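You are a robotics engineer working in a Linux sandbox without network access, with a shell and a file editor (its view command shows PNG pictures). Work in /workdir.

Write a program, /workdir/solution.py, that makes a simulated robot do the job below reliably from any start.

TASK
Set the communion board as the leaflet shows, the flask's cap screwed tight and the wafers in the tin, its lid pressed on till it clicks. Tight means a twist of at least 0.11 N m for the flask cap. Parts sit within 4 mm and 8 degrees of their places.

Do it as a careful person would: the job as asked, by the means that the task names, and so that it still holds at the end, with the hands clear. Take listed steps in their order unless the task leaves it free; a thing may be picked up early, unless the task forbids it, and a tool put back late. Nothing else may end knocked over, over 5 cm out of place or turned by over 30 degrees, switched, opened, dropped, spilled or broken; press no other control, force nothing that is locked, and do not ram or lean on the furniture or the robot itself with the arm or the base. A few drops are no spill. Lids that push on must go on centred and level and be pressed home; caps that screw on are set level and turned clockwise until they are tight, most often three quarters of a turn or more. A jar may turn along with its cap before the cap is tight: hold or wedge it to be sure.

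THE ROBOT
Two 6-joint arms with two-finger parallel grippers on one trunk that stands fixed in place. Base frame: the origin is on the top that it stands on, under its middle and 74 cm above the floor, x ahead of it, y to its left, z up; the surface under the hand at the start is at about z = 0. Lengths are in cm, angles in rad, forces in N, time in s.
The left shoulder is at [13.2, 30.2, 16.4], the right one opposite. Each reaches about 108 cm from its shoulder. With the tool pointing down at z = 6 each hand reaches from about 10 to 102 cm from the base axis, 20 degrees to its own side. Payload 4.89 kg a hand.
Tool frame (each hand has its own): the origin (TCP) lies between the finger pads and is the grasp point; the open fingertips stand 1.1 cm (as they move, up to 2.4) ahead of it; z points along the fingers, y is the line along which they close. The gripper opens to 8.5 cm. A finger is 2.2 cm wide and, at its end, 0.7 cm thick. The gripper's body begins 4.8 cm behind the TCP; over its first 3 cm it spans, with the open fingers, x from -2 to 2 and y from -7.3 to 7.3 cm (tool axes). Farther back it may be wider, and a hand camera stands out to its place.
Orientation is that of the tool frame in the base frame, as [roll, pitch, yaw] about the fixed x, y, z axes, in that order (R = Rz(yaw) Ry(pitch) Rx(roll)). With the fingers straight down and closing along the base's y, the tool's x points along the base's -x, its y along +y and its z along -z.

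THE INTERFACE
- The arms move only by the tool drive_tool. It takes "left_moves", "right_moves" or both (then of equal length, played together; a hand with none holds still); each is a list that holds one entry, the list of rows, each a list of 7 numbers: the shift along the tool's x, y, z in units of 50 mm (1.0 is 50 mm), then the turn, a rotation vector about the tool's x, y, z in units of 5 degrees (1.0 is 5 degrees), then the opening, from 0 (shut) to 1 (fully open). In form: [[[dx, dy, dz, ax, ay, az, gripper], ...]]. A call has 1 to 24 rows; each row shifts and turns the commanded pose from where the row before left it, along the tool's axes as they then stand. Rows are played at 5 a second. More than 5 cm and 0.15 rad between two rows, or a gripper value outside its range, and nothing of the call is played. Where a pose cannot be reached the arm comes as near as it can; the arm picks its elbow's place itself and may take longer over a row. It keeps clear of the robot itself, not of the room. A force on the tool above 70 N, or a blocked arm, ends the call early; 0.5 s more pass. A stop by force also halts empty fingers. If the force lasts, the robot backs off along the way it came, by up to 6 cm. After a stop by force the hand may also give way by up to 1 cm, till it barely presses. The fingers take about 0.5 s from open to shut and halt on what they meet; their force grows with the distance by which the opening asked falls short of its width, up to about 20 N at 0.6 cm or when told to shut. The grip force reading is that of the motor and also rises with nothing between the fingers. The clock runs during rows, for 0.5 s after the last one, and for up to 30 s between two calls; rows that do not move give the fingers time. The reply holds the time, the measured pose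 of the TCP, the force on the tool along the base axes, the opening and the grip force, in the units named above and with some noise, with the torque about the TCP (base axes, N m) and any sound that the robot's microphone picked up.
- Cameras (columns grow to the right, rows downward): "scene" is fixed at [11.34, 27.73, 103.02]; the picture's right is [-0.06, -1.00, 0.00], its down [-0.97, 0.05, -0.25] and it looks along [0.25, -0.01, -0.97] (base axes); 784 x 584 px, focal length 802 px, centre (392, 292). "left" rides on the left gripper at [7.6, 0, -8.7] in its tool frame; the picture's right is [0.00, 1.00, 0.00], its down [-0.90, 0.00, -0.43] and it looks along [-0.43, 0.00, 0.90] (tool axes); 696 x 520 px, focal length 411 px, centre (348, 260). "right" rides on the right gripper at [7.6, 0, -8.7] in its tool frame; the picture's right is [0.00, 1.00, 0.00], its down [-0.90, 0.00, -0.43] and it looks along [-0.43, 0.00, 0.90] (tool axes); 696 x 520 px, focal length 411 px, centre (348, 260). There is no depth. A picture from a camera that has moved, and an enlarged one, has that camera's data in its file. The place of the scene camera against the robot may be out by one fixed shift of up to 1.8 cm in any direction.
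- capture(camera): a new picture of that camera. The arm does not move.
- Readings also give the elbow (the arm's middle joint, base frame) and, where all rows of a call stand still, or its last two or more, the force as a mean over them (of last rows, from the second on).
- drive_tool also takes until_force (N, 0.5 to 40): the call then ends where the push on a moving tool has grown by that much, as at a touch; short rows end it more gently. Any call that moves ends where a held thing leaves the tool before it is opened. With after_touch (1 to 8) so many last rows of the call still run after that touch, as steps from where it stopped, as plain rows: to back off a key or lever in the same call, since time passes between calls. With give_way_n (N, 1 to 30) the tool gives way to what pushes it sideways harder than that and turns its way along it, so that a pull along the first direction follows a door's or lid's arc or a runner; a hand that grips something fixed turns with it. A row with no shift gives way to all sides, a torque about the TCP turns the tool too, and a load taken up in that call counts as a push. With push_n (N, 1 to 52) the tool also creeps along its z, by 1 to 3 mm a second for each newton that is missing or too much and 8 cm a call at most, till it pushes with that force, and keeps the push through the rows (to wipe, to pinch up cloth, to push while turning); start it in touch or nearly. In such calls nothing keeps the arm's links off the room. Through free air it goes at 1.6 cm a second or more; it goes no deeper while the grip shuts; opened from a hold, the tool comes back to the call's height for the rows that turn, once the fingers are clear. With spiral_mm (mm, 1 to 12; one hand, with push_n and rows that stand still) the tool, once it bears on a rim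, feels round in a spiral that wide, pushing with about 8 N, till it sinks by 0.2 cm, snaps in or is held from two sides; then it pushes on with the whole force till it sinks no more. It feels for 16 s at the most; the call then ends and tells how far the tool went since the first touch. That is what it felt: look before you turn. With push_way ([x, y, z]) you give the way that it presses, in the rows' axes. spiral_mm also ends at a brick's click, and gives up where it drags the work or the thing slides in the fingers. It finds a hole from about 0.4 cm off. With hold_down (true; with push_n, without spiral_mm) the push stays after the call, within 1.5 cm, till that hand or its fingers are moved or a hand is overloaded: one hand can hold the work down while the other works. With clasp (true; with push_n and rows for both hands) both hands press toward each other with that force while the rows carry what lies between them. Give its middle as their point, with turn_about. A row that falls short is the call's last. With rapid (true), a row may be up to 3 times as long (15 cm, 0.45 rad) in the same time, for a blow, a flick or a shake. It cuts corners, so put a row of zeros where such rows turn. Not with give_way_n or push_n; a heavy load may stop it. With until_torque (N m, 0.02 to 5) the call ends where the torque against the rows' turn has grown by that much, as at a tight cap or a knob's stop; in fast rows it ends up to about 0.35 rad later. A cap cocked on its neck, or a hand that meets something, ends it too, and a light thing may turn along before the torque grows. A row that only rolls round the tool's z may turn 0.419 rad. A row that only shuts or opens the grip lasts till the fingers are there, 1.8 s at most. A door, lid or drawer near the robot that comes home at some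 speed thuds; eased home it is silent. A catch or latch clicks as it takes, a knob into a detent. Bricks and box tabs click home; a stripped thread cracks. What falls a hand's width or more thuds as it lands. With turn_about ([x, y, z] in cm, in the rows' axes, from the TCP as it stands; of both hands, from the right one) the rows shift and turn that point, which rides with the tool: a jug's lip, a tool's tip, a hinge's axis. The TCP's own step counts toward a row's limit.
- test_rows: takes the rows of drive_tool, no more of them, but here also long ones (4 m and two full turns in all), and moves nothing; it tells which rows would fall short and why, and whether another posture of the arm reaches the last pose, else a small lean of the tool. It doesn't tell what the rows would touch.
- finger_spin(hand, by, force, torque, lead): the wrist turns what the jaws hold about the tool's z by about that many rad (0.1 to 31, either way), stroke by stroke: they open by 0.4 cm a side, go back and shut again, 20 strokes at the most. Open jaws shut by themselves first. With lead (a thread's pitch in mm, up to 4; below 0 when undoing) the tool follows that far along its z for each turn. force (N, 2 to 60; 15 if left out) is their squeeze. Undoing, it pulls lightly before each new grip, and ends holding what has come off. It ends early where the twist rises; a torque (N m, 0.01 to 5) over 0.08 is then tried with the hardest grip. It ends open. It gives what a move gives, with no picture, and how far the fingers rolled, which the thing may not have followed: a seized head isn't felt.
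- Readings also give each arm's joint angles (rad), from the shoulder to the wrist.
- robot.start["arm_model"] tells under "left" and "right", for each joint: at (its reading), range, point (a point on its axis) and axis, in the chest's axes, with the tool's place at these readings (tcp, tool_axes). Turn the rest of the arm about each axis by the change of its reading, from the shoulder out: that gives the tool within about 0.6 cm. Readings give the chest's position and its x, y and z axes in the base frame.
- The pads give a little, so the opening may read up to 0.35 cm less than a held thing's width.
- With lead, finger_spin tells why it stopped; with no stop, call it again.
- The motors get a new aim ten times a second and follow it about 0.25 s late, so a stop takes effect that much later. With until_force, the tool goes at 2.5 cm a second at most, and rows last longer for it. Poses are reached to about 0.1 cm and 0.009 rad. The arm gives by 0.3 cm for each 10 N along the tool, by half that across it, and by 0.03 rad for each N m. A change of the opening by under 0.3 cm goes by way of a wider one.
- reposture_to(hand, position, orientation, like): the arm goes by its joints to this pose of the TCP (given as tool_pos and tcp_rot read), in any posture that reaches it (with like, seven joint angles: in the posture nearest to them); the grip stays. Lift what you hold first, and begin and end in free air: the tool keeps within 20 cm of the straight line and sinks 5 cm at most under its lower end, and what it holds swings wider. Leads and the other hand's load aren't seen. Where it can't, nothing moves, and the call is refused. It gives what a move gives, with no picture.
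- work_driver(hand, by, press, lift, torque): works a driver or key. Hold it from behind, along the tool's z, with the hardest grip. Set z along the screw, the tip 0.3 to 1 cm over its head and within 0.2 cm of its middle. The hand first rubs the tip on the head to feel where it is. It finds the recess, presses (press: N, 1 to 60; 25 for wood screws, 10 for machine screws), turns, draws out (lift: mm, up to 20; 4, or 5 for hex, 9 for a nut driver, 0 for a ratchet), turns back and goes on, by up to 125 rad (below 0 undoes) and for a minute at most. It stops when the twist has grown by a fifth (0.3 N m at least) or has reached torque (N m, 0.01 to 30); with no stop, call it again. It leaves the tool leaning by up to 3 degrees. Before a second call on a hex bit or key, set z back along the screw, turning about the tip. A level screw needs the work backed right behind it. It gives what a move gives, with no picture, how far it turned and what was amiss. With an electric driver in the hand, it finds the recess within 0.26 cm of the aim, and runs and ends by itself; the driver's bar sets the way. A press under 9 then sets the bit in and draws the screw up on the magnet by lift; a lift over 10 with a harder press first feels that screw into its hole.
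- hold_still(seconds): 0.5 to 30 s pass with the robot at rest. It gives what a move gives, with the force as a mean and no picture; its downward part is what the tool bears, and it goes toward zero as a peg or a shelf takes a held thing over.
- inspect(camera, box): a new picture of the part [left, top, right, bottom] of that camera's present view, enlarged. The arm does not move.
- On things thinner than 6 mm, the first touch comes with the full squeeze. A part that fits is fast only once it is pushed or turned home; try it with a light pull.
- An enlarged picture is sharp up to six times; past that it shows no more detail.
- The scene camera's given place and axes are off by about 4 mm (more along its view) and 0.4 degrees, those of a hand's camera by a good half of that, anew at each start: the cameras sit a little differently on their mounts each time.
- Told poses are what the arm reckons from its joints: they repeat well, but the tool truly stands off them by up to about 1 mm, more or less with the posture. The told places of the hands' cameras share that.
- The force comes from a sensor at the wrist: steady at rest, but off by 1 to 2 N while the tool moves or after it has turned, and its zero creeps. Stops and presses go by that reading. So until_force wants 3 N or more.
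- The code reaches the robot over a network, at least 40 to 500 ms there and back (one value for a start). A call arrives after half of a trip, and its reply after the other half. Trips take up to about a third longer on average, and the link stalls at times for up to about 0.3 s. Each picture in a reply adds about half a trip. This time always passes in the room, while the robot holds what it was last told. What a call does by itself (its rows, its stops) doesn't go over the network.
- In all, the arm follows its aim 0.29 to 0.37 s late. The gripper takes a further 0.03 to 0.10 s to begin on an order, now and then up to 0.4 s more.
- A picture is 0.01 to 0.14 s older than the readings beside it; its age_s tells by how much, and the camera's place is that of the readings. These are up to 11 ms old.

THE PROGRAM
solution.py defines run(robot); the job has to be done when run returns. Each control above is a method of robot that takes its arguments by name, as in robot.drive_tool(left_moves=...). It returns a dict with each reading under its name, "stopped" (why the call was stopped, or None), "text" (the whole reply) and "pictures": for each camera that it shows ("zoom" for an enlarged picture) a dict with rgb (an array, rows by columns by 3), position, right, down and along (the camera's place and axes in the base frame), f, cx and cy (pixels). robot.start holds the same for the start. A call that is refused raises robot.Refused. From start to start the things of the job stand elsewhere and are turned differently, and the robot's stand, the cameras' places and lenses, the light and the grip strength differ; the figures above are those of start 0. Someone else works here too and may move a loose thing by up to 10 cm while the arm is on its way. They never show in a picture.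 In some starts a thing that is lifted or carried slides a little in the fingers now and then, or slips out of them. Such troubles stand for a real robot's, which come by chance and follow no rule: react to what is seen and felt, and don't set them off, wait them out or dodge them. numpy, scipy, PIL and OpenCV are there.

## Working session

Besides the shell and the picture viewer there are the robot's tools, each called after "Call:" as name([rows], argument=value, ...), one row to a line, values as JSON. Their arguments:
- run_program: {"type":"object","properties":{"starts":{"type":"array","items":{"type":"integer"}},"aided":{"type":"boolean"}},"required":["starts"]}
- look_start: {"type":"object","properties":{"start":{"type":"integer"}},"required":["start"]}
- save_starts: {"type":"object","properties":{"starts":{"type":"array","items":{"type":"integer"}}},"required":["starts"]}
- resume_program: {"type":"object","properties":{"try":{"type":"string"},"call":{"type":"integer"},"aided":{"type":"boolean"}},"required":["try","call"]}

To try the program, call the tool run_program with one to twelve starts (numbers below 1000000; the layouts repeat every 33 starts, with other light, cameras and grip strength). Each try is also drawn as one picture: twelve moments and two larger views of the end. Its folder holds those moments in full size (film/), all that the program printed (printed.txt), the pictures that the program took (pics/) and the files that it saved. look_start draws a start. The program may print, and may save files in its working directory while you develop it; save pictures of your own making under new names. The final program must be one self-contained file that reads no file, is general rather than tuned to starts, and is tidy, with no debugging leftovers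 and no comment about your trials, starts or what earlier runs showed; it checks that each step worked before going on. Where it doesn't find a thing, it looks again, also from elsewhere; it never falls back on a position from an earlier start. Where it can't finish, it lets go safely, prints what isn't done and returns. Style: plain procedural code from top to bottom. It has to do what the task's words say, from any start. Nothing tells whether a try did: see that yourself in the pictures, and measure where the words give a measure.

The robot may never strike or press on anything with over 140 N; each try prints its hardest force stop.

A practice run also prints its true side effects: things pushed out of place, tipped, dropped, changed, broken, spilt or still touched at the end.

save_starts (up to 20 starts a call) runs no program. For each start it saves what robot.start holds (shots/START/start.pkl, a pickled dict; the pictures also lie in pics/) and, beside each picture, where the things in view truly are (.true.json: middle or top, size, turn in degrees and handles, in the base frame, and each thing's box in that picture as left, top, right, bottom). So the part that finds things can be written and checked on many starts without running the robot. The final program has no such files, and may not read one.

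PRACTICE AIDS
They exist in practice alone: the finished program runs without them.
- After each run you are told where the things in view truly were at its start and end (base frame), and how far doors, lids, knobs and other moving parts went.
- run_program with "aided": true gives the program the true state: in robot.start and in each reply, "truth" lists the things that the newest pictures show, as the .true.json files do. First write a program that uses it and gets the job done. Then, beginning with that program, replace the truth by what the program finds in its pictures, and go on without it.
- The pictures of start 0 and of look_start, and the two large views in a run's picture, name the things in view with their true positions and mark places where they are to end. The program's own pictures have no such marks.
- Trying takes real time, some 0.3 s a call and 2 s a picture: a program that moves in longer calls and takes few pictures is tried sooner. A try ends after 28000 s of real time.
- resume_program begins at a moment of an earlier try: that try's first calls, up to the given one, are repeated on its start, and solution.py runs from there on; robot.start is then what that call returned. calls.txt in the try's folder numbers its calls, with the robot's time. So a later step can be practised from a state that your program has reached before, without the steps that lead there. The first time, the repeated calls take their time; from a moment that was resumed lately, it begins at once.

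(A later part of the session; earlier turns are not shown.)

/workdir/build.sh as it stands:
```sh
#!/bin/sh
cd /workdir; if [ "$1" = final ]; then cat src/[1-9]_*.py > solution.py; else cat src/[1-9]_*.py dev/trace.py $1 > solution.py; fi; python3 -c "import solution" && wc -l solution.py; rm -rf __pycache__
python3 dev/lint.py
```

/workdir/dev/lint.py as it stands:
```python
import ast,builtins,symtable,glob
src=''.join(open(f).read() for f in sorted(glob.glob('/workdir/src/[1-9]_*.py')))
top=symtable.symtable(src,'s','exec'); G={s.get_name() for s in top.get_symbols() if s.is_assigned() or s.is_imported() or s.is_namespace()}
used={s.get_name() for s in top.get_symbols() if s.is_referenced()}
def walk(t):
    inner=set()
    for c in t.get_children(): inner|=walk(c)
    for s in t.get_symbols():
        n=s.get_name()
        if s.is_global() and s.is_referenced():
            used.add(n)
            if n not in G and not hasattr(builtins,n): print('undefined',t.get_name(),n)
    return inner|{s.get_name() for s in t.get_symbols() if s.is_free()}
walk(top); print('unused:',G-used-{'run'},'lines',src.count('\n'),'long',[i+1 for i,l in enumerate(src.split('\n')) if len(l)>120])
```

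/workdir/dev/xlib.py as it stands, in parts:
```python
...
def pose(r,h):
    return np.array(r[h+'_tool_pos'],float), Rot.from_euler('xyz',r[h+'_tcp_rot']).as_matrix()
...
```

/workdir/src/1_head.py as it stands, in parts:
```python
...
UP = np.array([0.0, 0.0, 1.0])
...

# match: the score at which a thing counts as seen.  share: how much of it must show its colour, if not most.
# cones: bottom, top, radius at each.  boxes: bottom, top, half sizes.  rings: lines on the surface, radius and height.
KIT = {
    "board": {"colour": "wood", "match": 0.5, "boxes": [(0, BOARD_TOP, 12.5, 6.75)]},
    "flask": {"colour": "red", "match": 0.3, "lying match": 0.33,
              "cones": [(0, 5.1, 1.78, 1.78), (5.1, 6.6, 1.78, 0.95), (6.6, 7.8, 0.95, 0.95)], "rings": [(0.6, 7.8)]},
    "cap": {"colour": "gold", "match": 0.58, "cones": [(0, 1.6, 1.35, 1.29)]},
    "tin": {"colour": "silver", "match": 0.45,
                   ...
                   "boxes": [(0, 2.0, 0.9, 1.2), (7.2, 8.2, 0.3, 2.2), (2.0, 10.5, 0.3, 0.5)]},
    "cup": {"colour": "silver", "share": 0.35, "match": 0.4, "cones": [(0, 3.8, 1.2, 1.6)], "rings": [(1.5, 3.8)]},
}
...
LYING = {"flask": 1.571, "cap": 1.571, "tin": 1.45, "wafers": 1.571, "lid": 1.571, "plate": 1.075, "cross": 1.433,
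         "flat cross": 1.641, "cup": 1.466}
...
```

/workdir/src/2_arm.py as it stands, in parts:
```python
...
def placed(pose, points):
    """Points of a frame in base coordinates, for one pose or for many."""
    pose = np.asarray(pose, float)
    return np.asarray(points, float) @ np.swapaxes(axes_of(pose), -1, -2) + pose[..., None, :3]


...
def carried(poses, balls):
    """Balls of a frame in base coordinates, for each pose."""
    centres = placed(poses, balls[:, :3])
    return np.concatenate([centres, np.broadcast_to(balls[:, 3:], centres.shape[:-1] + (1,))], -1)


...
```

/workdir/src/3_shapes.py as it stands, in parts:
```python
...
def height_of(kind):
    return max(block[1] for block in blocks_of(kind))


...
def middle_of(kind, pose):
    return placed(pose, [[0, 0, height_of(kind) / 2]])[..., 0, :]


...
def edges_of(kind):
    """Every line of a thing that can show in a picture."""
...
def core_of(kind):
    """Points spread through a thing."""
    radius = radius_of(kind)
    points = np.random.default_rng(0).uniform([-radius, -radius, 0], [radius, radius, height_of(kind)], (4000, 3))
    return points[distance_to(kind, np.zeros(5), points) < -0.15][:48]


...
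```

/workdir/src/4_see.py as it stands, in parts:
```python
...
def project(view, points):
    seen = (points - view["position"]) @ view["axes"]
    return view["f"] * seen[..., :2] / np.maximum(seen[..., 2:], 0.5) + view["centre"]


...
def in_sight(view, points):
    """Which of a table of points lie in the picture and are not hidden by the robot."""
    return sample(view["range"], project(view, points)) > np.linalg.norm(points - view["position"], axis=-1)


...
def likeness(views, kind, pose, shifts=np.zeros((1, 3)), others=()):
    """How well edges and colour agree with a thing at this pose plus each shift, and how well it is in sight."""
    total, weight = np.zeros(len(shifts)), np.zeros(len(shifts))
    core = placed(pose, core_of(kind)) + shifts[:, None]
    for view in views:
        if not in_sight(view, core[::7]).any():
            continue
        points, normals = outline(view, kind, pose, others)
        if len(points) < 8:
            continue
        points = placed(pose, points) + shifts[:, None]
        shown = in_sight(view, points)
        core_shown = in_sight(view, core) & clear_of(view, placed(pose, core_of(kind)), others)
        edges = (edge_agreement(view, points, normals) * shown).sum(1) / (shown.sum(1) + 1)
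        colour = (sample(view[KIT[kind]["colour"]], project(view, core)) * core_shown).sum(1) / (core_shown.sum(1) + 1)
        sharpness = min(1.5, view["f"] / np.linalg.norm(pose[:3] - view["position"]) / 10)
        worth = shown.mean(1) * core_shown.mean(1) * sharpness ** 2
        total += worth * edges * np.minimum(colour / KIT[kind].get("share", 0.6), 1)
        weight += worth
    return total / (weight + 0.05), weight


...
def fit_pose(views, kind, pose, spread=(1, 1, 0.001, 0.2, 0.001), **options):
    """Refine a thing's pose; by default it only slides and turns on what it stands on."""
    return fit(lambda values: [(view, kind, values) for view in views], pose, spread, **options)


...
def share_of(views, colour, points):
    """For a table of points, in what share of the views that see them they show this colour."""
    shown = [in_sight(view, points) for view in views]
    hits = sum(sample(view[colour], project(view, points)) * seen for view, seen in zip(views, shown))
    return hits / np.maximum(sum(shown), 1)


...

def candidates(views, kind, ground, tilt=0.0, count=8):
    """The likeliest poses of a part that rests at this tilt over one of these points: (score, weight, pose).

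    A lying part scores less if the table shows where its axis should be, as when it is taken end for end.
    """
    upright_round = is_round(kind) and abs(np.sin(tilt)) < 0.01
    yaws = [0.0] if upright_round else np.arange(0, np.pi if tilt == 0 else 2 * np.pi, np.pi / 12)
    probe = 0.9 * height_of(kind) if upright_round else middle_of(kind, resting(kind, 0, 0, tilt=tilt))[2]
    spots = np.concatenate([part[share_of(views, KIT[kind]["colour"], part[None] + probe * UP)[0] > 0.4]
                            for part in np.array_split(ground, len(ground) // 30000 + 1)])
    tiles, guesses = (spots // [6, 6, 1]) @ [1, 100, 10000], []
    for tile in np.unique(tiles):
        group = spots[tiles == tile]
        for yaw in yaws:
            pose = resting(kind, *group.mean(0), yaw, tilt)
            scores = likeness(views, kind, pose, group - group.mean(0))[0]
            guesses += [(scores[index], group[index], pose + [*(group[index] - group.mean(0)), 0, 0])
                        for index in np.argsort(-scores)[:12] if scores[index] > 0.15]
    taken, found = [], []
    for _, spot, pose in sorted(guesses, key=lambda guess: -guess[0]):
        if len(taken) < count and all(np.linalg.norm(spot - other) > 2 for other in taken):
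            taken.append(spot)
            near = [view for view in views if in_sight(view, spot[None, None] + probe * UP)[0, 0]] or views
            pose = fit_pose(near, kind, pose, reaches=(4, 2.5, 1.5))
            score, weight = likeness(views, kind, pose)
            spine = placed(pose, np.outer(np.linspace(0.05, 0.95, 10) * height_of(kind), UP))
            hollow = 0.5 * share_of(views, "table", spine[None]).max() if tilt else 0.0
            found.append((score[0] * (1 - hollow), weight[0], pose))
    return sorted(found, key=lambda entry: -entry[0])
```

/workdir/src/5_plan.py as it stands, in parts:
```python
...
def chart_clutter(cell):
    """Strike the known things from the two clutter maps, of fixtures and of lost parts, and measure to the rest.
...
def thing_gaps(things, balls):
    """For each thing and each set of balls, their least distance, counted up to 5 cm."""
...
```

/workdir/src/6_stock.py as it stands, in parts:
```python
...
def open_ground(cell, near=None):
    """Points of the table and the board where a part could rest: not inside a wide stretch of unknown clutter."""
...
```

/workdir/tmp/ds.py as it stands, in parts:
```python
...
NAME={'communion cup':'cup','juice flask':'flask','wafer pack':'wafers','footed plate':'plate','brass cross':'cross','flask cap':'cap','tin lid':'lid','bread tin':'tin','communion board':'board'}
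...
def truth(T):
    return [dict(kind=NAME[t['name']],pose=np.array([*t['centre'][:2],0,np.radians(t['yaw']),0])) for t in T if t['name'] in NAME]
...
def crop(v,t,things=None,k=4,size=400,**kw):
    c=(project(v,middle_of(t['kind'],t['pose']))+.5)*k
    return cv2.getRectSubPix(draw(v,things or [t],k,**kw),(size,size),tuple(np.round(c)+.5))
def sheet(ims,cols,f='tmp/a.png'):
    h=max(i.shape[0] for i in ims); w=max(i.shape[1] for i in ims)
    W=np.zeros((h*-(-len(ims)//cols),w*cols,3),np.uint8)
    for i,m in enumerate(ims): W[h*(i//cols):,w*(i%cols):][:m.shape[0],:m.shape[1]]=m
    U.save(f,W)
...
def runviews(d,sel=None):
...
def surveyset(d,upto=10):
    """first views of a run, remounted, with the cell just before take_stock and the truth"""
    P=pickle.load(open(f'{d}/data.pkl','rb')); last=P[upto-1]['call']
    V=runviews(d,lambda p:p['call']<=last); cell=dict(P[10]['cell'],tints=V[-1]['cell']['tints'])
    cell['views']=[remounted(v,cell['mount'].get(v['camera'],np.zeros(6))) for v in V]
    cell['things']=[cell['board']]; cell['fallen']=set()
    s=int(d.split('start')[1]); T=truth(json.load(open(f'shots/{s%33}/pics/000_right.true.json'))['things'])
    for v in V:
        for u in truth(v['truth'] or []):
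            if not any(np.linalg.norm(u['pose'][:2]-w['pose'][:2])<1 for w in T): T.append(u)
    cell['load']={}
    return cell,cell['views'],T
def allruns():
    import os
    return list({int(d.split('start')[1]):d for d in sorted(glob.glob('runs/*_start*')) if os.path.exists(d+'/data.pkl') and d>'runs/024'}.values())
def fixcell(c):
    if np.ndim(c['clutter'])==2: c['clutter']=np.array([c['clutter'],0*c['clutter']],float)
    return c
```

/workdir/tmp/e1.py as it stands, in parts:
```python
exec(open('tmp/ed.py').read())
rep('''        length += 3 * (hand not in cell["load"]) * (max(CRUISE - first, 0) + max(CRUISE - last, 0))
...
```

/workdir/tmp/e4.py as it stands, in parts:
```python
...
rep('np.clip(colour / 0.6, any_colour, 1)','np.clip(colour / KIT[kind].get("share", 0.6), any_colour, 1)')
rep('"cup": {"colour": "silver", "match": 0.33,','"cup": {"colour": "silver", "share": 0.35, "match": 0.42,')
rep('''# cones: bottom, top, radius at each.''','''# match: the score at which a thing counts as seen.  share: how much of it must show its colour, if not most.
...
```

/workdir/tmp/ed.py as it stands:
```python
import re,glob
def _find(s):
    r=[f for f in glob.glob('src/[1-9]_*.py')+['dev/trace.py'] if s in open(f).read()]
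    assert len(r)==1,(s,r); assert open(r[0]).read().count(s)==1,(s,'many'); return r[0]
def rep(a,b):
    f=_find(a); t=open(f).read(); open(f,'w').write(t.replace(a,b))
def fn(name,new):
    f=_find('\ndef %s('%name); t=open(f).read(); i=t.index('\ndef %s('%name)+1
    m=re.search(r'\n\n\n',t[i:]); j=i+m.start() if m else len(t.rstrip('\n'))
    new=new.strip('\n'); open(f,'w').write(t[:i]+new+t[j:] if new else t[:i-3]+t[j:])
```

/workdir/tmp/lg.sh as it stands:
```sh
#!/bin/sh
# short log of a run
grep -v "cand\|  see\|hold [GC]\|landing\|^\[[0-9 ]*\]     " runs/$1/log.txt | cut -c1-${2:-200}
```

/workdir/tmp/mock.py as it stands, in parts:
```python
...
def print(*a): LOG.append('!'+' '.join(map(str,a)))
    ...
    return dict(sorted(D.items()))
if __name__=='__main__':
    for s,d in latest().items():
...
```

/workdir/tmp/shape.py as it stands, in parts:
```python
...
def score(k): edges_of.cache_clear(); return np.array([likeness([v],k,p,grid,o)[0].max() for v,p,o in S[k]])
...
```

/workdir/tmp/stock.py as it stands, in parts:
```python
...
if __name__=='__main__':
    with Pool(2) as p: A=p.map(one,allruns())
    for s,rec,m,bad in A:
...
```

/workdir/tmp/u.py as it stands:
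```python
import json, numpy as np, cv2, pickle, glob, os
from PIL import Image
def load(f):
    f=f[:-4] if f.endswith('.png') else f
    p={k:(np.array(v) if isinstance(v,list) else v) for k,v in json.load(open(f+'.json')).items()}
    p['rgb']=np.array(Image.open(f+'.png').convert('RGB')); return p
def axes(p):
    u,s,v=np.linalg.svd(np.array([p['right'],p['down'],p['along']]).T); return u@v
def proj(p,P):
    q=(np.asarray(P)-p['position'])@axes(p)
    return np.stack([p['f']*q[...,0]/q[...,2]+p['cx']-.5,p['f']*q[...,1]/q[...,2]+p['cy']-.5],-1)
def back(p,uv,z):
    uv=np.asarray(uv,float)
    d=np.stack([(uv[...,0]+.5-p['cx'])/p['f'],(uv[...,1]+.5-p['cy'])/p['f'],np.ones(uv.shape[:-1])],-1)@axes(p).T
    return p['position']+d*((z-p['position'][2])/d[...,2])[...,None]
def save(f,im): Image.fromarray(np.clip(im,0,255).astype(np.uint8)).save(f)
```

View /workdir/tmp/a.png

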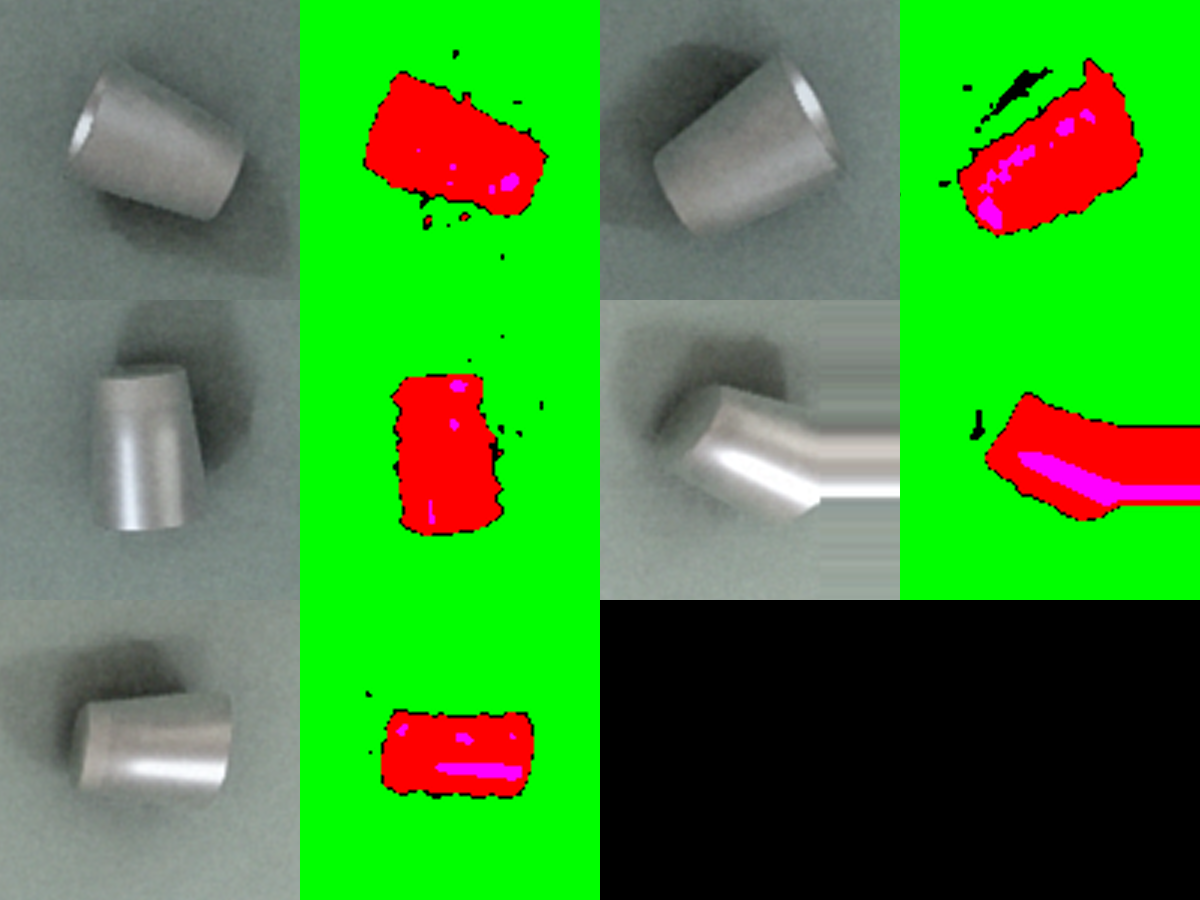

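```bash
cd /workdir
cat tmp/drops.py | head -30; grep -l "stock.*\(1.47\|1.07\|1.57\|1.45\|1.43\)\] missing" runs/*/log.txt | tr '\n' ' '; sh tmp/lg.sh 042_start2019 170 | sed -n '/SETBACK/,/do_step (.cross/p' | head -60
```

```text
exec(open('tmp/ds.py').read())
import re,os
n=0
for d in sorted(glob.glob('runs/0*')):
    if not os.path.exists(d+'/log.txt') or d<'runs/019' or (len(sys.argv)>1 and d<'runs/'+sys.argv[1]): continue
    n+=1
    L=open(d+'/log.txt').read()
    ms=re.findall(r'\[(\d+) \d+\] !! SETBACK the (\w+(?: cross)?) (slipped|does not sit prop|could not be lifted|did not show)',L)
    if not ms: continue
    P=pickle.load(open(d+'/data.pkl','rb'))
    end=open(d+'/printed.txt').read().strip().split('\n')[-1][:40]
    for c,k,w in ms[:3]:
        c=int(c); T=[]
        for p in P:
            if p['call']>c-1 and p['truth']:
                T=[(t['centre'],t['tilt']) for t in p['truth'] if NAME.get(t['name'])==k.split()[-1] and (k!='cup' or t['tilt']>5)]
                if T or p['call']>c+14: break
        print(d[5:],c,k,w,T[:2],end)
print(n)
runs/019_start5/log.txt runs/029_start17/log.txt runs/029_start19/log.txt runs/031_start23/log.txt runs/032_start23/log.txt runs/032_start28/log.txt runs/032_start31/log.txt runs/033_start101/log.txt runs/033_start122/log.txt runs/038_start1013/log.txt runs/040_start1034/log.txt runs/041_start2014/log.txt runs/041_start2034/log.txt runs/042_start2020/log.txt [282 435] !! SETBACK the plate slipped out of the fingers
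[287 442] == do_step ('plate', (1.6, 3.0), 0.8, 2.4)
[290 446] stock 2.4s 2 views missing ['plate']
[294 455] stock 3.9s 3 views missing ['plate']
[298 470] stock 5.0s 4 views missing ['plate']
[307 494] stock 17.4s 5 views missing ['plate']
[310 514] stock 19.6s 6 views plate[40.52 64.19  1.41  2.58  1.08] missing []
[310 514] plan 9.9s cross[48.18 29.25 -0.    1.53  0.  ] right cost 1.8 pick [48.18 29.25  8.25  1.53  0.  ] park 2.88 ASIDE
[336 579] plan 13.2s cup[43.74 11.45  0.   -0.    0.  ] right cost 2.1 pick [43.74 11.45  4.6   0.79  0.  ] park 2.88 ASIDE
[364 626] !! SETBACK no hand can get at the plate
[367 638] == do_step ('plate', (1.6, 3.0), 0.8, 2.4)
[377 654] stock 2.0s 2 views plate[40.43 43.76  1.41  4.22  1.08] missing []
[377 654] plan 0.6s plate[40.43 43.76  1.41  4.22  1.08] left cost 6.1 pick [38.93 40.97  3.32  4.22  0.79] park 0.00 
[381 666] !! SETBACK the plate is not where it was
[381 666] == do_step ('plate', (1.6, 3.0), 0.8, 2.4)
[385 674] stock 3.1s 2 views missing ['plate']
[389 684] stock 4.8s 3 views missing ['plate']
[393 700] stock 6.7s 4 views missing ['plate']
[402 726] stock 15.6s 5 views missing ['plate']
[405 744] stock 16.1s 6 views missing ['plate']
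[405 744]   route right [34.  42.  28.   2.6 -0.2] None 0.0s
[408 764] stock 17.2s 7 views missing ['plate']
[408 764]   route left [41.   35.41 64.    0.2   0.  ] None 0.0s
[418 804] stock 20.7s 8 views missing ['plate']
[421 828] stock 22.8s 9 views missing ['plate']
[430 864] stock 24.4s 10 views missing ['plate']
[433 891] stock 27.8s 11 views missing ['plate']
[437 926] stock 38.4s 12 views missing ['plate']
[440 959] stock 44.6s 13 views missing ['plate']
[443 993] stock 39.6s 13 views missing ['plate']
[451 1043] stock 38.8s 13 views missing ['plate']
[455 1084] stock 39.6s 13 views missing ['plate']
[462 1125] stock 37.3s 13 views missing ['plate']
[465 1158] stock 35.8s 13 views missing ['plate']
[468 1192] stock 43.7s 13 views missing ['plate']
[471 1225] stock 38.7s 13 views plate[40.92 43.71  1.41  4.12  1.08] missing []
[471 1225] plan 0.7s plate[40.92 43.71  1.41  4.12  1.08] left cost 9.0 pick [39.23 41.18  3.42  4.12  0.52] park 0.00 
[505 1308] == do_step ('cross', (-4.2, 3.0), 0.8, 2.4)
```

```bash
cd /workdir && sed -n '/\[287 442\] ==/,/\[393 700\] stock/p' runs/042_start2019/log.txt | grep "cand\|see plate" | cut -c1-200; sed -n '/\[471 1225\]/,/\[505/p' runs/042_start2019/log.txt | grep -v "': 25}" | cut -c1-200;  grep -B3 "SETBACK the plate slipped" runs/042_start2019/log.txt; cat > tmp/q.py <<'E'
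exec(open('tmp/ds.py').read())
V=runviews('runs/042_start2019',lambda p:288<=p['call']<=311 or 372<=p['call']<=393 or 472<=p['call']<=484)
ims=[]
t=dict(kind='plate',pose=np.array([40.92,43.71,1.41,4.12,1.08]))
for v in V:
    if in_sight(v,t['pose'][None,None,:3])[0,0]:
        print(v['call'],v['position'],likeness([v],'plate',t['pose']))
        ims.append(crop(v,t,k=2 if v['position'][2]>25 else 1,size=260))
sheet(ims,5)
E
python3 tmp/q.py
```

```text
[290 446]    cand plate 0.00 0.17/1.6(40,43)
[290 446]    cand plate 1.07 0.26/1.5(51,43) 0.25/1.6(52,41) 0.17/1.1(40,63)
[294 455]    cand plate 0.00 0.17/1.2(40,64) 0.17/3.1(40,42) 0.16/3.9(37,39)
[294 455]    cand plate 1.07 0.28/3.3(41,44) 0.18/1.3(52,26) 0.18/3.4(52,41)
[298 470]    cand plate 0.00 0.18/4.6(40,42) 0.17/1.2(40,64)
[298 470]    cand plate 1.07 0.39/5.0(41,44) 0.13/4.9(51,43) 0.13/1.4(40,63)
[307 494]    cand plate 0.00 0.28/0.5(12,41) 0.24/1.2(30,-1) 0.23/1.3(28,0)
[307 494]    cand plate 1.07 0.43/5.8(41,44) 0.41/1.2(40,64) 0.34/1.0(30,-6)
[310 514]    cand plate 0.00 0.24/1.2(30,-1) 0.23/1.3(28,0) 0.22/0.6(52,-6)
[310 514]    cand plate 1.07 0.48/1.8(41,64) 0.38/6.8(41,44) 0.34/1.0(30,-6)
[377 654]    cand plate 0.00 0.37/0.9(39,42) 0.16/1.2(53,49)
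[377 654]    cand plate 1.07 0.64/0.9(40,44) 0.44/0.7(52,43) 0.29/0.9(37,43)
[381 666]   see plate [ 0.57  0.04  0.   -0.1 ] 0.35/2.2 NO
[385 674]    cand plate 0.00 0.25/2.4(37,37) 0.21/3.0(36,38) 0.17/2.2(41,64)
[385 674]    cand plate 1.07 0.37/3.6(52,44) 0.28/2.2(40,64) 0.28/3.6(52,41)
[389 684]    cand plate 0.00 0.22/3.8(37,36) 0.17/3.1(40,64) 0.16/4.5(36,39)
[389 684]    cand plate 1.07 0.28/4.2(52,44) 0.27/3.0(41,65) 0.23/3.6(52,41)
[393 700]    cand plate 0.00 0.22/5.1(37,36) 0.17/5.8(36,38) 0.17/3.1(40,64)
[393 700]    cand plate 1.07 0.29/7.3(41,44) 0.27/3.0(41,65) 0.24/5.7(52,44)
[471 1225]    cand plate 0.00 0.34/4.0(30,-9) 0.31/4.9(30,1) 0.28/3.8(27,-9)
[471 1225]    cand plate 1.07 0.47/7.4(41,44) 0.23/1.1(6,-1) 0.23/5.5(52,42)
[471 1225] stock 38.7s 13 views plate[40.92 43.71  1.41  4.12  1.08] missing []
[471 1225] plan 0.7s plate[40.92 43.71  1.41  4.12  1.08] left cost 9.0 pick [39.23 41.18  3.42  4.12  0.52] park 0.00 
[479 1273]   see plate [ 0.09  0.06 -0.   -0.01] 0.50/2.2 
[479 1273]   see cup [0. 0. 0. 0.] 0.00/0.0 NO
[479 1273]   see cup [ 0.16 -0.08  0.   -0.  ] 0.71/2.2 
[479 1273]   see cup [0. 0. 0. 0.] 0.00/0.0 NO
[482 1275]     l {'until_force': 6} [39.32, 41.29, 3.36] F [0.5, 0.3, 0.3] Tz 0.02 g 7.44   
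[487 1283]   hold G plate [-0.09  0.15 -0.05  0.    0.  ] 0.51 gap 5.69
[494 1292]   hold C plate [ 0.12  0.   -0.19  0.    0.  ] 0.68 gap 5.69
[494 1292]   see board [ 0.12 -0.11 -0.03 -0.  ] 0.69/0.9 
[498 1296]   hold C plate [-0.  0.  0.  0.  0.] 0.65 gap 5.69
[498 1296]   see board [-0.02 -0.01 -0.01 -0.  ] 0.72/0.6 
[501 1300]   landing [33.2  18.26  4.81 -2.1  -0.55]
[502 1300]     l {'until_force': 4} [33.23, 18.25, 4.7] F [0.6, -0.1, -0.7] Tz -0.01 g 5.69   
[505 1308]   see plate [-0.01  0.01  0.   -0.01] 0.75/1.5 
[276 428]     l {'until_force': 25} [43.83, 48.07, 3.69] F [0.2, 0.0, 0.0] Tz 0.0 g 7.44   
[278 430]   hold G plate [-0.   -0.05  0.    0.    0.  ] 0.63 gap 5.71
[282 432]     l {} [44.0, 42.3, 9.53] F [0.1, 0.2, -0.8] Tz 0.0 g 0.0 the held thing left the tool  
[282 435] !! SETBACK the plate slipped out of the fingers
290 [37.083 39.45  32.326] (array([0.36]), array([1.712]))
294 [49.837 37.565 32.356] (array([0.615]), array([1.575]))
298 [45.149 49.454 32.346] (array([0.573]), array([1.679]))
307 [30.364 18.716 39.751] (array([0.58]), array([0.767]))
310 [35.763 28.272 38.52 ] (array([0.321]), array([1.031]))
381 [38.76  40.259 21.026] (array([0.186]), array([2.25]))
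385 [33.86  40.451 32.396] (array([0.318]), array([1.658]))
389 [46.63  39.567 32.336] (array([0.572]), array([1.682]))
393 [41.032 51.061 32.356] (array([0.577]), array([1.673]))
479 [40.577 42.714 21.148] (array([0.421]), array([2.25]))
```

View /workdir/tmp/a.png

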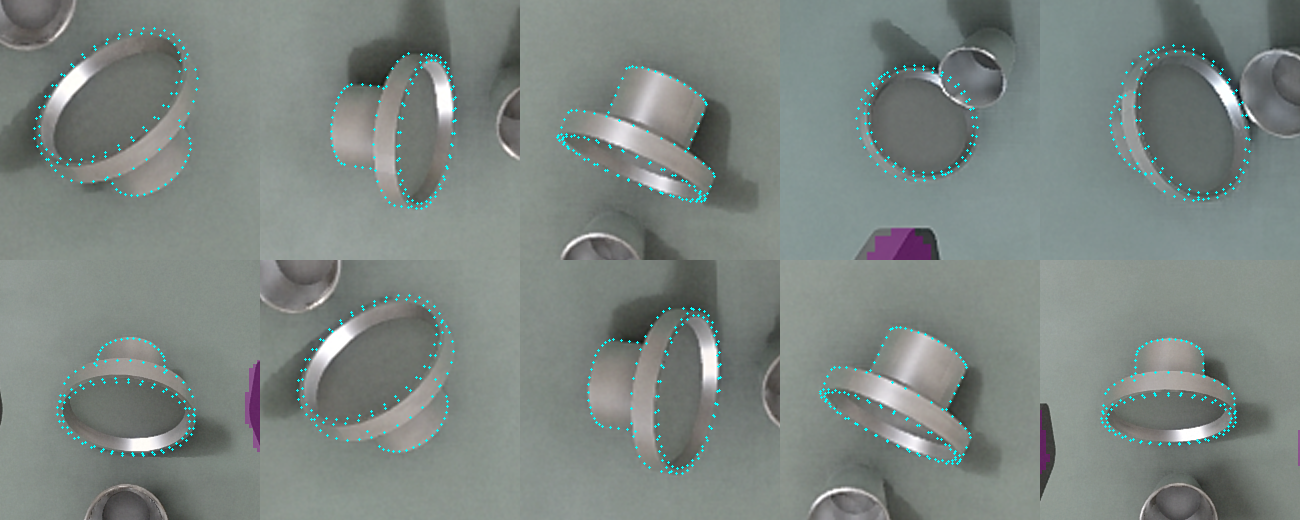

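```bash
cd /workdir && cat > tmp/mkdrops.py <<'E'
exec(open('tmp/ds.py').read())
import re,os
C=[]
for d in sorted(glob.glob('runs/0*')):
    if not os.path.exists(d+'/log.txt') or d<'runs/029': continue
    L=open(d+'/log.txt').read().split('\n')
    for i,l in enumerate(L):
        m=re.match(r'\[(\d+) \d+\] !! SETBACK the (\w+) slipped',l)
        if not m: continue
        c,k=int(m[1]),m[2]; pose=None; last=None
        for l2 in L[i+1:]:
            q=re.match(r'\[\d+ \d+\] plan \S+ %s\[([^\]]*)\]'%k,l2)
            if q: last=np.array(q[1].split(),float)
            if 'hold G '+k in l2: pose=last; break
        found=next((re.findall(r' %s\[([^\]]*)\]'%k,l2) for l2 in L[i+1:] if ' stock ' in l2 and ' %s['%k in l2),None)
        print(d,c,k,pose,found)
        C.append((d,c,k,pose,found))
pickle.dump(C,open('tmp/dropcases.pkl','wb'))
E
python3 tmp/mkdrops.py; cat > tmp/q.py <<'E'
exec(open('tmp/ds.py').read())
V=runviews('runs/042_start2019',lambda p:p['call'] in (290,294,298,381,385,389,393,479))
p=fit_pose(V,'plate',np.array([40.92,43.71,1.41,4.12,1.08]),(1,1,.5,.2,.2)); print(p,[likeness([v],'plate',p)[0][0].round(2) for v in V])
p=fit_pose(V,'plate',np.array([40.92,43.71,1.41,4.12,1.075])); print(p,[likeness([v],'plate',p)[0][0].round(2) for v in V])
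KIT['plate']['share']=.35;print([likeness([v],'plate',p)[0][0].round(2) for v in V])
E
python3 tmp/q.py
```

```text
runs/029_start17 346 cup [47.99 28.1  -0.   -0.03  0.  ] [' 48.04 -11.56   1.19   0.47   1.47']
runs/029_start19 381 cup [43.08 -5.04  0.   -0.01 -0.  ] ['47.83 16.51  1.19  4.96  1.47']
runs/032_start28 405 cup [45.92 46.11  1.19  5.28  1.47] ['45.92 46.11  1.19  5.28  1.47']
runs/032_start28 429 cup [46.58 32.07  1.19  4.96  1.47] ['46.58 32.07  1.19  4.96  1.47']
runs/032_start31 364 lid [40.43 46.24 -0.    0.02 -0.  ] ['40.43 46.24 -0.    0.02 -0.  ']
runs/032_start32 300 plate [42.45 34.51  0.   -0.   -0.  ] ['42.45 34.51  0.   -0.   -0.  ']
runs/033_start109 2860 tin [30.77 39.17  0.    0.01  0.  ] ['30.77 39.17  0.    0.01  0.  ']
runs/033_start112 185 tin [30.57 33.72  0.    0.01 -0.  ] ['30.57 33.72  0.    0.01 -0.  ']
runs/033_start122 492 cup [41.71 24.49  0.   -0.    0.  ] ['45.8   6.88 -0.   -0.   -0.  ']
runs/038_start1077 75 cap [45.32 37.28 -0.    0.   -0.  ] ['45.32 37.28 -0.    0.   -0.  ']
runs/040_start1034 400 cup [49.   -7.73  0.   -0.01  0.  ] ['49.77  4.4   0.    0.01 -0.  ']
runs/041_start2034 496 cup None [' 28.6  -11.25   1.19   0.4    1.47']
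runs/042_start2019 282 plate [40.92 43.71  1.41  4.12  1.08] ['40.52 64.19  1.41  2.58  1.08']
runs/042_start2020 264 lid [ 8.6  21.03 -0.    0.   -0.  ] [' 8.6  21.03 -0.    0.   -0.  ']
runs/042_start2020 516 cup [42.27 17.61  1.19  0.75  1.47] ['42.27 17.61  1.19  0.75  1.47']
runs/042_start2020 605 cup [12.91 13.34  1.19  3.64  1.47] ['12.91 13.34  1.19  3.64  1.47']
runs/042_start2020 627 cup None None
runs/042_start2030 168 tin [43.58 43.28  0.   -0.01 -0.  ] ['43.58 43.28  0.   -0.01 -0.  ']
[40.983 43.755  1.395  4.107  1.079] [np.float64(0.45), np.float64(0.63), np.float64(0.61), np.float64(0.27), np.float64(0.43), np.float64(0.58), np.float64(0.61), np.float64(0.48)]
[40.98  43.753  1.41   4.108  1.075] [np.float64(0.45), np.float64(0.64), np.float64(0.61), np.float64(0.29), np.float64(0.43), np.float64(0.58), np.float64(0.61), np.float64(0.5)]
[np.float64(0.6), np.float64(0.65), np.float64(0.61), np.float64(0.5), np.float64(0.6), np.float64(0.63), np.float64(0.61), np.float64(0.59)]
```

```bash
cd /workdir && cat > tmp/lying.py <<'E'
exec(open('tmp/ds.py').read())
from multiprocessing import Pool
KIT['plate']['share']=.35
def fringe(views,kind,pose):
    hits=np.zeros(3); n=0; hi=0; ni=0
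    for view in views:
        if not in_sight(view,middle_of(kind,pose)[None,None])[0,0]: continue
        hull=cv2.convexHull(np.int32(project(view,placed(pose,edges_of(kind)[:,:3])).round()))
        scale=view['f']/np.linalg.norm(pose[:3]-view['position'])
        away=cv2.distanceTransform(cv2.fillConvexPoly(np.ones_like(view['table']),hull,0),cv2.DIST_L2,3)/scale
        ring=(away>.3)&(away<.9)&(view['range']>900)
        hits+=[(1-view[KIT[kind]['colour']][ring]).mean(),view['table'][ring].mean(),(view['table']|view['wood'])[ring].mean()]; n+=1
    return hits/max(n,1)
CASES=[('029_start17',346,'cup',3,None),('029_start19',381,'cup',3,None),('032_start28',405,'cup',3,None),('032_start28',429,'cup',2,None),('033_start122',492,'cup',2,None),('040_start1034',400,'cup',2,None),
('041_start2034',496,'cup',5,(28.2,60.2)),('041_start2034',521,'cup',2,(28.2,60.2)),('041_start2034',545,'cup',13,(28.2,60.2)),('042_start2019',282,'plate',3,(40.2,42.6)),('042_start2019',282,'plate',6,(40.2,42.6)),
('042_start2020',516,'cup',3,(43.7,18.9)),('042_start2020',605,'cup',2,(11.3,12.4)),('042_start2020',627,'cup',4,(2.6,12.6)),('042_start2020',627,'cup',13,(2.6,12.6))]
def one(case):
    r,c,k,n,xy=case; d='runs/'+r
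    P=pickle.load(open(d+'/data.pkl','rb')); Q=[p for p in P if p['call']>c][:n+1]
    V=runviews(d,lambda p:c<p['call']<=Q[n-1]['call']); cell=fixcell(dict(Q[n]['cell']))
    if xy is None: xy=[t['centre'][:2] for p in Q for t in p['truth'] if NAME.get(t['name'])==k and t['tilt']>5][-1]
    cell['things']=[t for t in Q[0]['cell']['things']]; chart_clutter(cell)
    near=np.array([*xy,0,0,0]) if n<5 and c!=521 else None
    t0=time.time(); s='%s %d n%d %s\n'%(r,c,n,xy)
    for sc,w,p in candidates(V,k,open_ground(cell,near),LYING[k])[:5]:
        apart = thing_gaps(cell["things"], carried(p, np.pad(core_of(k), [(0, 0), (0, 1)]))).min()
        if apart<-.1 or w<.7: continue
        s+='   %s %.2f/%.1f raw %.2f %s fringe %s\n'%('T' if np.linalg.norm(middle_of(k,p)[:2]-xy)<1.5 else ' ',sc,w,likeness(V,k,p)[0][0],middle_of(k,p)[:2].round(),fringe(V,k,p).round(2))
    return s+'   %.0fs'%(time.time()-t0)
if __name__=='__main__':
    with Pool(2) as p:
        for s in p.imap(one,CASES): print(s)
E
time python3 tmp/lying.py
```

```text
029_start17 346 n3 [49.2, -10.1]
   T 0.59/1.6 raw 0.59 [ 50. -11.] fringe [0.83 0.78 0.78]
     0.36/1.2 raw 0.36 [31. -7.] fringe [0.29 0.21 0.21]
     0.35/0.8 raw 0.35 [27. -4.] fringe [0.57 0.36 0.36]
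     0.32/0.8 raw 0.32 [29. -8.] fringe [0.01 0.   0.  ]
   3s
029_start19 381 n3 [48.2, 14.6]
   T 0.56/2.0 raw 0.56 [48. 15.] fringe [0.91 0.9  0.9 ]
     0.31/1.5 raw 0.31 [27. -7.] fringe [0.67 0.67 0.67]
     0.25/3.6 raw 0.25 [31. -7.] fringe [0.47 0.45 0.45]
   3s
032_start28 405 n3 [46.9, 44.5]
   T 0.65/3.6 raw 0.65 [47. 44.] fringe [1. 1. 1.]
     0.50/0.8 raw 0.50 [53. 60.] fringe [0.99 0.98 0.98]
     0.26/0.9 raw 0.26 [47. 60.] fringe [0.26 0.25 0.25]
     0.23/1.4 raw 0.23 [53. 58.] fringe [0.9 0.9 0.9]
   3s
032_start28 429 n2 [47.1, 30.2]
   T 0.61/1.4 raw 0.61 [47. 30.] fringe [1. 1. 1.]
   1s
033_start122 492 n2 [45.8, 6.4]
   T 0.46/2.8 raw 0.61 [46.  7.] fringe [1. 1. 1.]
     0.43/2.0 raw 0.43 [53.  1.] fringe [0.43 0.39 0.39]
     0.36/2.1 raw 0.36 [53. 27.] fringe [0.39 0.33 0.33]
   8s
040_start1034 400 n2 [50.0, 4.4]
     0.30/2.5 raw 0.30 [31. -7.] fringe [0.27 0.13 0.13]
     0.28/0.9 raw 0.28 [ 33. -18.] fringe [0.45 0.44 0.44]
     0.28/1.6 raw 0.28 [52.  4.] fringe [0.38 0.33 0.33]
   5s
041_start2034 496 n5 (28.2, 60.2)
     0.53/0.9 raw 0.53 [ 30. -11.] fringe [0.18 0.   0.  ]
     0.50/1.1 raw 0.50 [29. -6.] fringe [0.3 0.  0. ]
     0.46/1.0 raw 0.46 [30. -8.] fringe [0.37 0.   0.  ]
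     0.40/0.8 raw 0.40 [52.  2.] fringe [0.48 0.36 0.36]
   11s
041_start2034 521 n2 (28.2, 60.2)
     0.57/3.3 raw 0.57 [ 31. -15.] fringe [0.5  0.37 0.37]
     0.53/3.3 raw 0.53 [ 27. -15.] fringe [0.64 0.35 0.35]
   6s
041_start2034 545 n13 (28.2, 60.2)
     0.30/4.7 raw 0.30 [31. -4.] fringe [0.45 0.31 0.31]
   37s
042_start2019 282 n3 (40.2, 42.6)
   T 0.31/3.3 raw 0.62 [40. 43.] fringe [1. 1. 1.]
     0.19/3.4 raw 0.29 [53. 41.] fringe [0.62 0.32 0.56]
     0.16/2.3 raw 0.32 [51. 22.] fringe [0.83 0.45 0.71]
   4s
042_start2019 282 n6 (40.2, 42.6)
     0.48/1.8 raw 0.48 [39. 65.] fringe [0.35 0.35 0.35]
   T 0.43/6.8 raw 0.61 [40. 43.] fringe [0.95 0.95 0.95]
     0.34/1.0 raw 0.34 [32. -6.] fringe [0.48 0.47 0.47]
     0.29/1.3 raw 0.29 [32. -1.] fringe [0.43 0.39 0.39]
   16s
042_start2020 516 n3 (43.7, 18.9)
   T 0.49/4.4 raw 0.58 [44. 19.] fringe [0.84 0.82 0.82]
     0.42/1.1 raw 0.42 [22. -1.] fringe [0.23 0.2  0.2 ]
     0.31/1.1 raw 0.31 [26.  2.] fringe [0.34 0.25 0.25]
   3s
042_start2020 605 n2 (11.3, 12.4)
   T 0.56/2.3 raw 0.56 [11. 12.] fringe [1.   0.99 0.99]
     0.44/0.7 raw 0.44 [ 3. -8.] fringe [0.63 0.52 0.52]
   5s
042_start2020 627 n4 (2.6, 12.6)
     0.47/0.8 raw 0.47 [ 3. -7.] fringe [0.74 0.69 0.69]
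   T 0.44/4.9 raw 0.44 [ 3. 13.] fringe [1.   0.99 0.99]
   5s
042_start2020 627 n13 (2.6, 12.6)
     0.42/1.3 raw 0.42 [70. 53.] fringe [0.01 0.01 0.01]
     0.38/0.8 raw 0.42 [10. 46.] fringe [0.94 0.9  0.9 ]
   T 0.35/7.0 raw 0.43 [ 3. 13.] fringe [1. 1. 1.]
   33s
real	1m41.819s
user	2m45.251s
sys	0m0.637s
```

```bash
cd /workdir && tail -qn1 runs/042*/log.txt | cut -c1-50 && python3 - <<'E'
exec(open('tmp/ed.py').read())
rep('''# match: the score at which a thing counts as seen.  share: how much of it must show its colour, if not most.
''','''# match: the score at which a thing counts as seen.
''')
rep('"cup": {"colour": "silver", "share": 0.35, "match"','"cup": {"colour": "silver", "match"')
rep('''    """How well edges and colour agree with a thing at this pose plus each shift, and how well it is in sight."""
    total, weight = np.zeros(len(shifts)), np.zeros(len(shifts))
''','''    """How well edges and colour agree with a thing at this pose plus each shift, and how well it is in sight.

    Less of a silver part need show its colour, since its sides mirror the table.
    """
    total, weight = np.zeros(len(shifts)), np.zeros(len(shifts))
    enough = 0.35 if KIT[kind]["colour"] == "silver" else 0.6
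''')
rep('np.minimum(colour / KIT[kind].get("share", 0.6), 1)','np.minimum(colour / enough, 1)')
rep('''def candidates(views, kind, ground, tilt=0.0, count=8):
    """The likeliest poses of a part that rests at this tilt over one of these points: (score, weight, pose).

    A lying part scores less if the table shows where its axis should be, as when it is taken end for end.
    """
''','''def standing_out(views, kind, pose):
    """A factor on a part's score: high if table or board show all round it, low if it is a piece of something else.

    It is also low if the table shows where a lying part's axis should be, as when it is taken end for end.
    """
    bare = []
    for view in views:
        hull = cv2.convexHull(np.int32(np.clip(project(view, placed(pose, edges_of(kind)[:, :3])) + 0.5, -999, 9999)))
        away = cv2.distanceTransform(cv2.fillConvexPoly(np.ones_like(view["table"]), hull, 0), cv2.DIST_L2, 3)
        away *= np.linalg.norm(pose[:3] - view["position"]) / view["f"]
        bare.extend((view["table"] | view["wood"])[(away > 0.3) & (away < 0.9) & (view["range"] > 900)])
    factor = 0.5 + 0.65 * np.mean(bare or [0])
    if abs(pose[4]) < 0.1 or KIT[kind]["colour"] == "silver":
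        return factor
    axis = placed(pose, np.outer(np.linspace(0.05, 0.95, 10) * height_of(kind), UP))
    return factor * (1 - 0.5 * share_of(views, "table", axis[None]).max())


def candidates(views, kind, ground, tilt=0.0, count=8):
    """The likeliest poses of a part that rests at this tilt over one of these points: (score, weight, pose)."""
''')
rep('''            spine = placed(pose, np.outer(np.linspace(0.05, 0.95, 10) * height_of(kind), UP))
            hollow = 0.5 * share_of(views, "table", spine[None]).max() if tilt else 0.0
            found.append((score[0] * (1 - hollow), weight[0], pose))
''','''            found.append((score[0] * standing_out(near, kind, pose), weight[0], pose))
''')
E
./build.sh; sed -i 's/^KIT\[.plate.\].*$//' tmp/lying.py; time python3 tmp/lying.py | grep -v "^ *[0-9]*s$" | cut -c1-40
```

```text
[447 665] peak MB 288 cpu 54 limits (-1, -1) (-1, 
[450 697] peak MB 277 cpu 52 limits (-1, -1) (-1, 
[669 1532] peak MB 299 cpu 671 limits (-1, -1) (-1
[1071 4471] peak MB 331 cpu 3672 limits (-1, -1) (
[559 934] peak MB 322 cpu 61 limits (-1, -1) (-1, 
[445 703] peak MB 280 cpu 58 limits (-1, -1) (-1, 
[462 684] peak MB 279 cpu 46 limits (-1, -1) (-1, 
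[475 803] peak MB 290 cpu 56 limits (-1, -1) (-1, 
[466 849] peak MB 290 cpu 70 limits (-1, -1) (-1, 
[506 856] peak MB 307 cpu 53 limits (-1, -1) (-1, 
[453 755] peak MB 321 cpu 61 limits (-1, -1) (-1, 
[472 774] peak MB 277 cpu 50 limits (-1, -1) (-1, 
1865 solution.py
unused: set() lines 1805 long []
029_start17 346 n3 [49.2, -10.1]
   T 0.57/1.6 raw 0.59 [ 50. -11.] fring
     0.26/0.8 raw 0.35 [27. -4.] fringe 
     0.24/1.3 raw 0.32 [ 31. -16.] fring
     0.23/1.2 raw 0.36 [31. -7.] fringe 
029_start19 381 n3 [48.2, 14.6]
   T 0.62/2.0 raw 0.56 [48. 15.] fringe 
     0.29/1.5 raw 0.31 [27. -7.] fringe 
     0.20/1.4 raw 0.26 [50. 13.] fringe 
032_start28 405 n3 [46.9, 44.5]
   T 0.74/3.6 raw 0.65 [47. 44.] fringe 
     0.57/0.8 raw 0.50 [53. 60.] fringe 
     0.25/1.4 raw 0.23 [53. 58.] fringe 
     0.20/3.5 raw 0.21 [52. 40.] fringe 
     0.17/0.9 raw 0.26 [47. 60.] fringe 
032_start28 429 n2 [47.1, 30.2]
   T 0.70/1.4 raw 0.61 [47. 30.] fringe 
033_start122 492 n2 [45.8, 6.4]
   T 0.70/2.8 raw 0.61 [46.  7.] fringe 
     0.32/2.0 raw 0.43 [53.  1.] fringe 
040_start1034 400 n2 [50.0, 4.4]
   T 0.49/1.6 raw 0.54 [50.  5.] fringe 
     0.22/0.9 raw 0.28 [ 33. -18.] fring
     0.20/1.6 raw 0.28 [52.  4.] fringe 
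041_start2034 496 n5 (28.2, 60.2)
     0.29/0.8 raw 0.40 [52.  2.] fringe 
     0.27/0.9 raw 0.53 [ 30. -11.] fring
     0.25/1.1 raw 0.50 [29. -6.] fringe 
     0.23/1.0 raw 0.46 [30. -8.] fringe 
041_start2034 521 n2 (28.2, 60.2)
     0.42/3.3 raw 0.57 [ 31. -15.] fring
041_start2034 545 n13 (28.2, 60.2)
042_start2019 282 n3 (40.2, 42.6)
   T 0.72/3.3 raw 0.62 [40. 43.] fringe 
     0.31/2.3 raw 0.32 [51. 22.] fringe 
     0.25/3.4 raw 0.29 [53. 41.] fringe 
042_start2019 282 n6 (40.2, 42.6)
   T 0.69/6.8 raw 0.61 [40. 43.] fringe 
     0.35/1.8 raw 0.48 [39. 65.] fringe 
     0.27/1.0 raw 0.34 [32. -6.] fringe 
     0.27/5.5 raw 0.29 [52. 43.] fringe 
042_start2020 516 n3 (43.7, 18.9)
   T 0.61/4.4 raw 0.58 [44. 19.] fringe 
042_start2020 605 n2 (11.3, 12.4)
   T 0.64/2.3 raw 0.56 [11. 12.] fringe 
     0.37/0.7 raw 0.44 [ 3. -8.] fringe 
042_start2020 627 n4 (2.6, 12.6)
   T 0.50/4.9 raw 0.44 [ 3. 13.] fringe 
     0.45/0.8 raw 0.47 [ 3. -7.] fringe 
042_start2020 627 n13 (2.6, 12.6)
   T 0.49/7.0 raw 0.43 [ 3. 13.] fringe 
     0.46/0.8 raw 0.42 [10. 46.] fringe 
     0.33/1.1 raw 0.33 [ 3. -7.] fringe 
real	1m36.474s
user	2m38.003s
sys	0m0.538s
```

```bash
cd /workdir && cat > tmp/fixtruth.py <<'E'
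exec(open('tmp/ds.py').read())
# full start truth per layout, pooled from the aided runs' first views
import os
R={}
for d in sorted(glob.glob('runs/*_start*')):
    if not os.path.exists(d+'/data.pkl') or d<'runs/024': continue
    s=int(d.split('start')[1])%33
    T=R.setdefault(s,truth(json.load(open(f'shots/{s}/pics/000_right.true.json'))['things']))
    for p in pickle.load(open(d+'/data.pkl','rb'))[:12]:
        for u in truth(p['truth'] or []):
            if sum(w['kind']==u['kind'] for w in T)<(4 if u['kind']=='cup' else 1) and not any(np.linalg.norm(u['pose'][:2]-w['pose'][:2])<1 for w in T): T.append(u)
print({s:len(T) for s,T in R.items() if len(T)!=12}); pickle.dump(R,open('tmp/layouts.pkl','wb'))
E
python3 tmp/fixtruth.py; python3 - <<'E'
s=open('/workdir/tmp/ds.py').read()
s=s.replace("""    cell['load']={}
    return cell,cell['views'],T""","""    if not V[0]['truth']: T=pickle.load(open('tmp/layouts.pkl','rb'))[s%33]
    cell['load']={}
    return cell,cell['views'],T""")
open('/workdir/tmp/ds.py','w').write(s)
s=open('/workdir/tmp/stock.py').read()
s=s.replace("p.map(one,allruns())","p.map(one,[d for d in allruns() if d>'runs/033'])")
open('/workdir/tmp/stock.py','w').write(s)
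E
time timeout 570 python3 tmp/stock.py 2>&1 | cut -c1-260 | tail -70
```

```text
{}
033_start122 bare 0.57  ['flask'] []
038_start1013 bare 0.59  ['flask'] []
041_start2037 bare 0.56  ['wafers'] []
flask 0.3 true lowest [0.502 0.516 0.516 0.527] false 0.16 2021 [ 9. 61.] 0.15 1064 [ 9. 64.] 0.00 100 None other 0.00  0.00  0.00 
cap 0.58 true lowest [0.592 0.707 0.712 0.759] false 0.22 1025 [ 1. 72.] 0.12 99 [43. 52.] 0.10 1023 [43. 52.] other 0.51 cross 0.50 cross 0.47 cross
nut None true lowest [0 0 0 0] false 0.72 130 None 0.70 2019 None 0.68 2038 None other 0.00  0.00  0.00 
tin 0.45 true lowest [0.556 0.578 0.579 0.593] false 0.27 108 [12. 40.] 0.25 2029 [11. 40.] 0.24 2028 [12. 40.] other 0.51 plate 0.50 plate 0.49 plate
wafers 0.4 true lowest [0.601 0.604 0.615 0.625] false 0.18 122 [11. 40.] 0.15 2033 [11. 40.] 0.13 1064 [ 58. -15.] other 0.34 cup 0.23 plate 0.22 plate
lid 0.5 true lowest [0.774 0.785 0.785 0.82 ] false 0.00 100 None 0.00 101 None 0.00 107 None other 0.22 cap 0.21 cap 0.21 cap
plate 0.52 true lowest [0.634 0.643 0.652 0.678] false 0.28 2013 [11. 39.] 0.28 2027 [12. 39.] 0.27 2031 [12. 40.] other 0.61 tin 0.59 tin 0.58 tin
cross 0.4 true lowest [0.504 0.567 0.568 0.575] false 0.00 100 None 0.00 101 None 0.00 107 None other 0.00  0.00  0.00 
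cup 0.4 true lowest [0.418 0.421 0.442 0.496] false 0.22 1027 [31. -3.] 0.21 2037 [31. -3.] 0.21 2028 [ 29. -18.] other 0.55 wafers 0.49 wafers 0.38 tin
p-margin None true lowest [0.227 0.238 0.251 0.28 ] false 0.00 100 None 0.00 101 None 0.00 107 None other 0.00  0.00  0.00 
t-margin None true lowest [0.151 0.202 0.21  0.211] false 0.00 100 None 0.00 101 None 0.00 107 None other 0.00  0.00  0.00 
w-margin None true lowest [0.096 0.159 0.601 0.604] false 0.00 100 None 0.00 101 None 0.00 107 None other 0.00  0.00  0.00 
real	6m49.127s
user	12m19.116s
sys	0m2.635s
```

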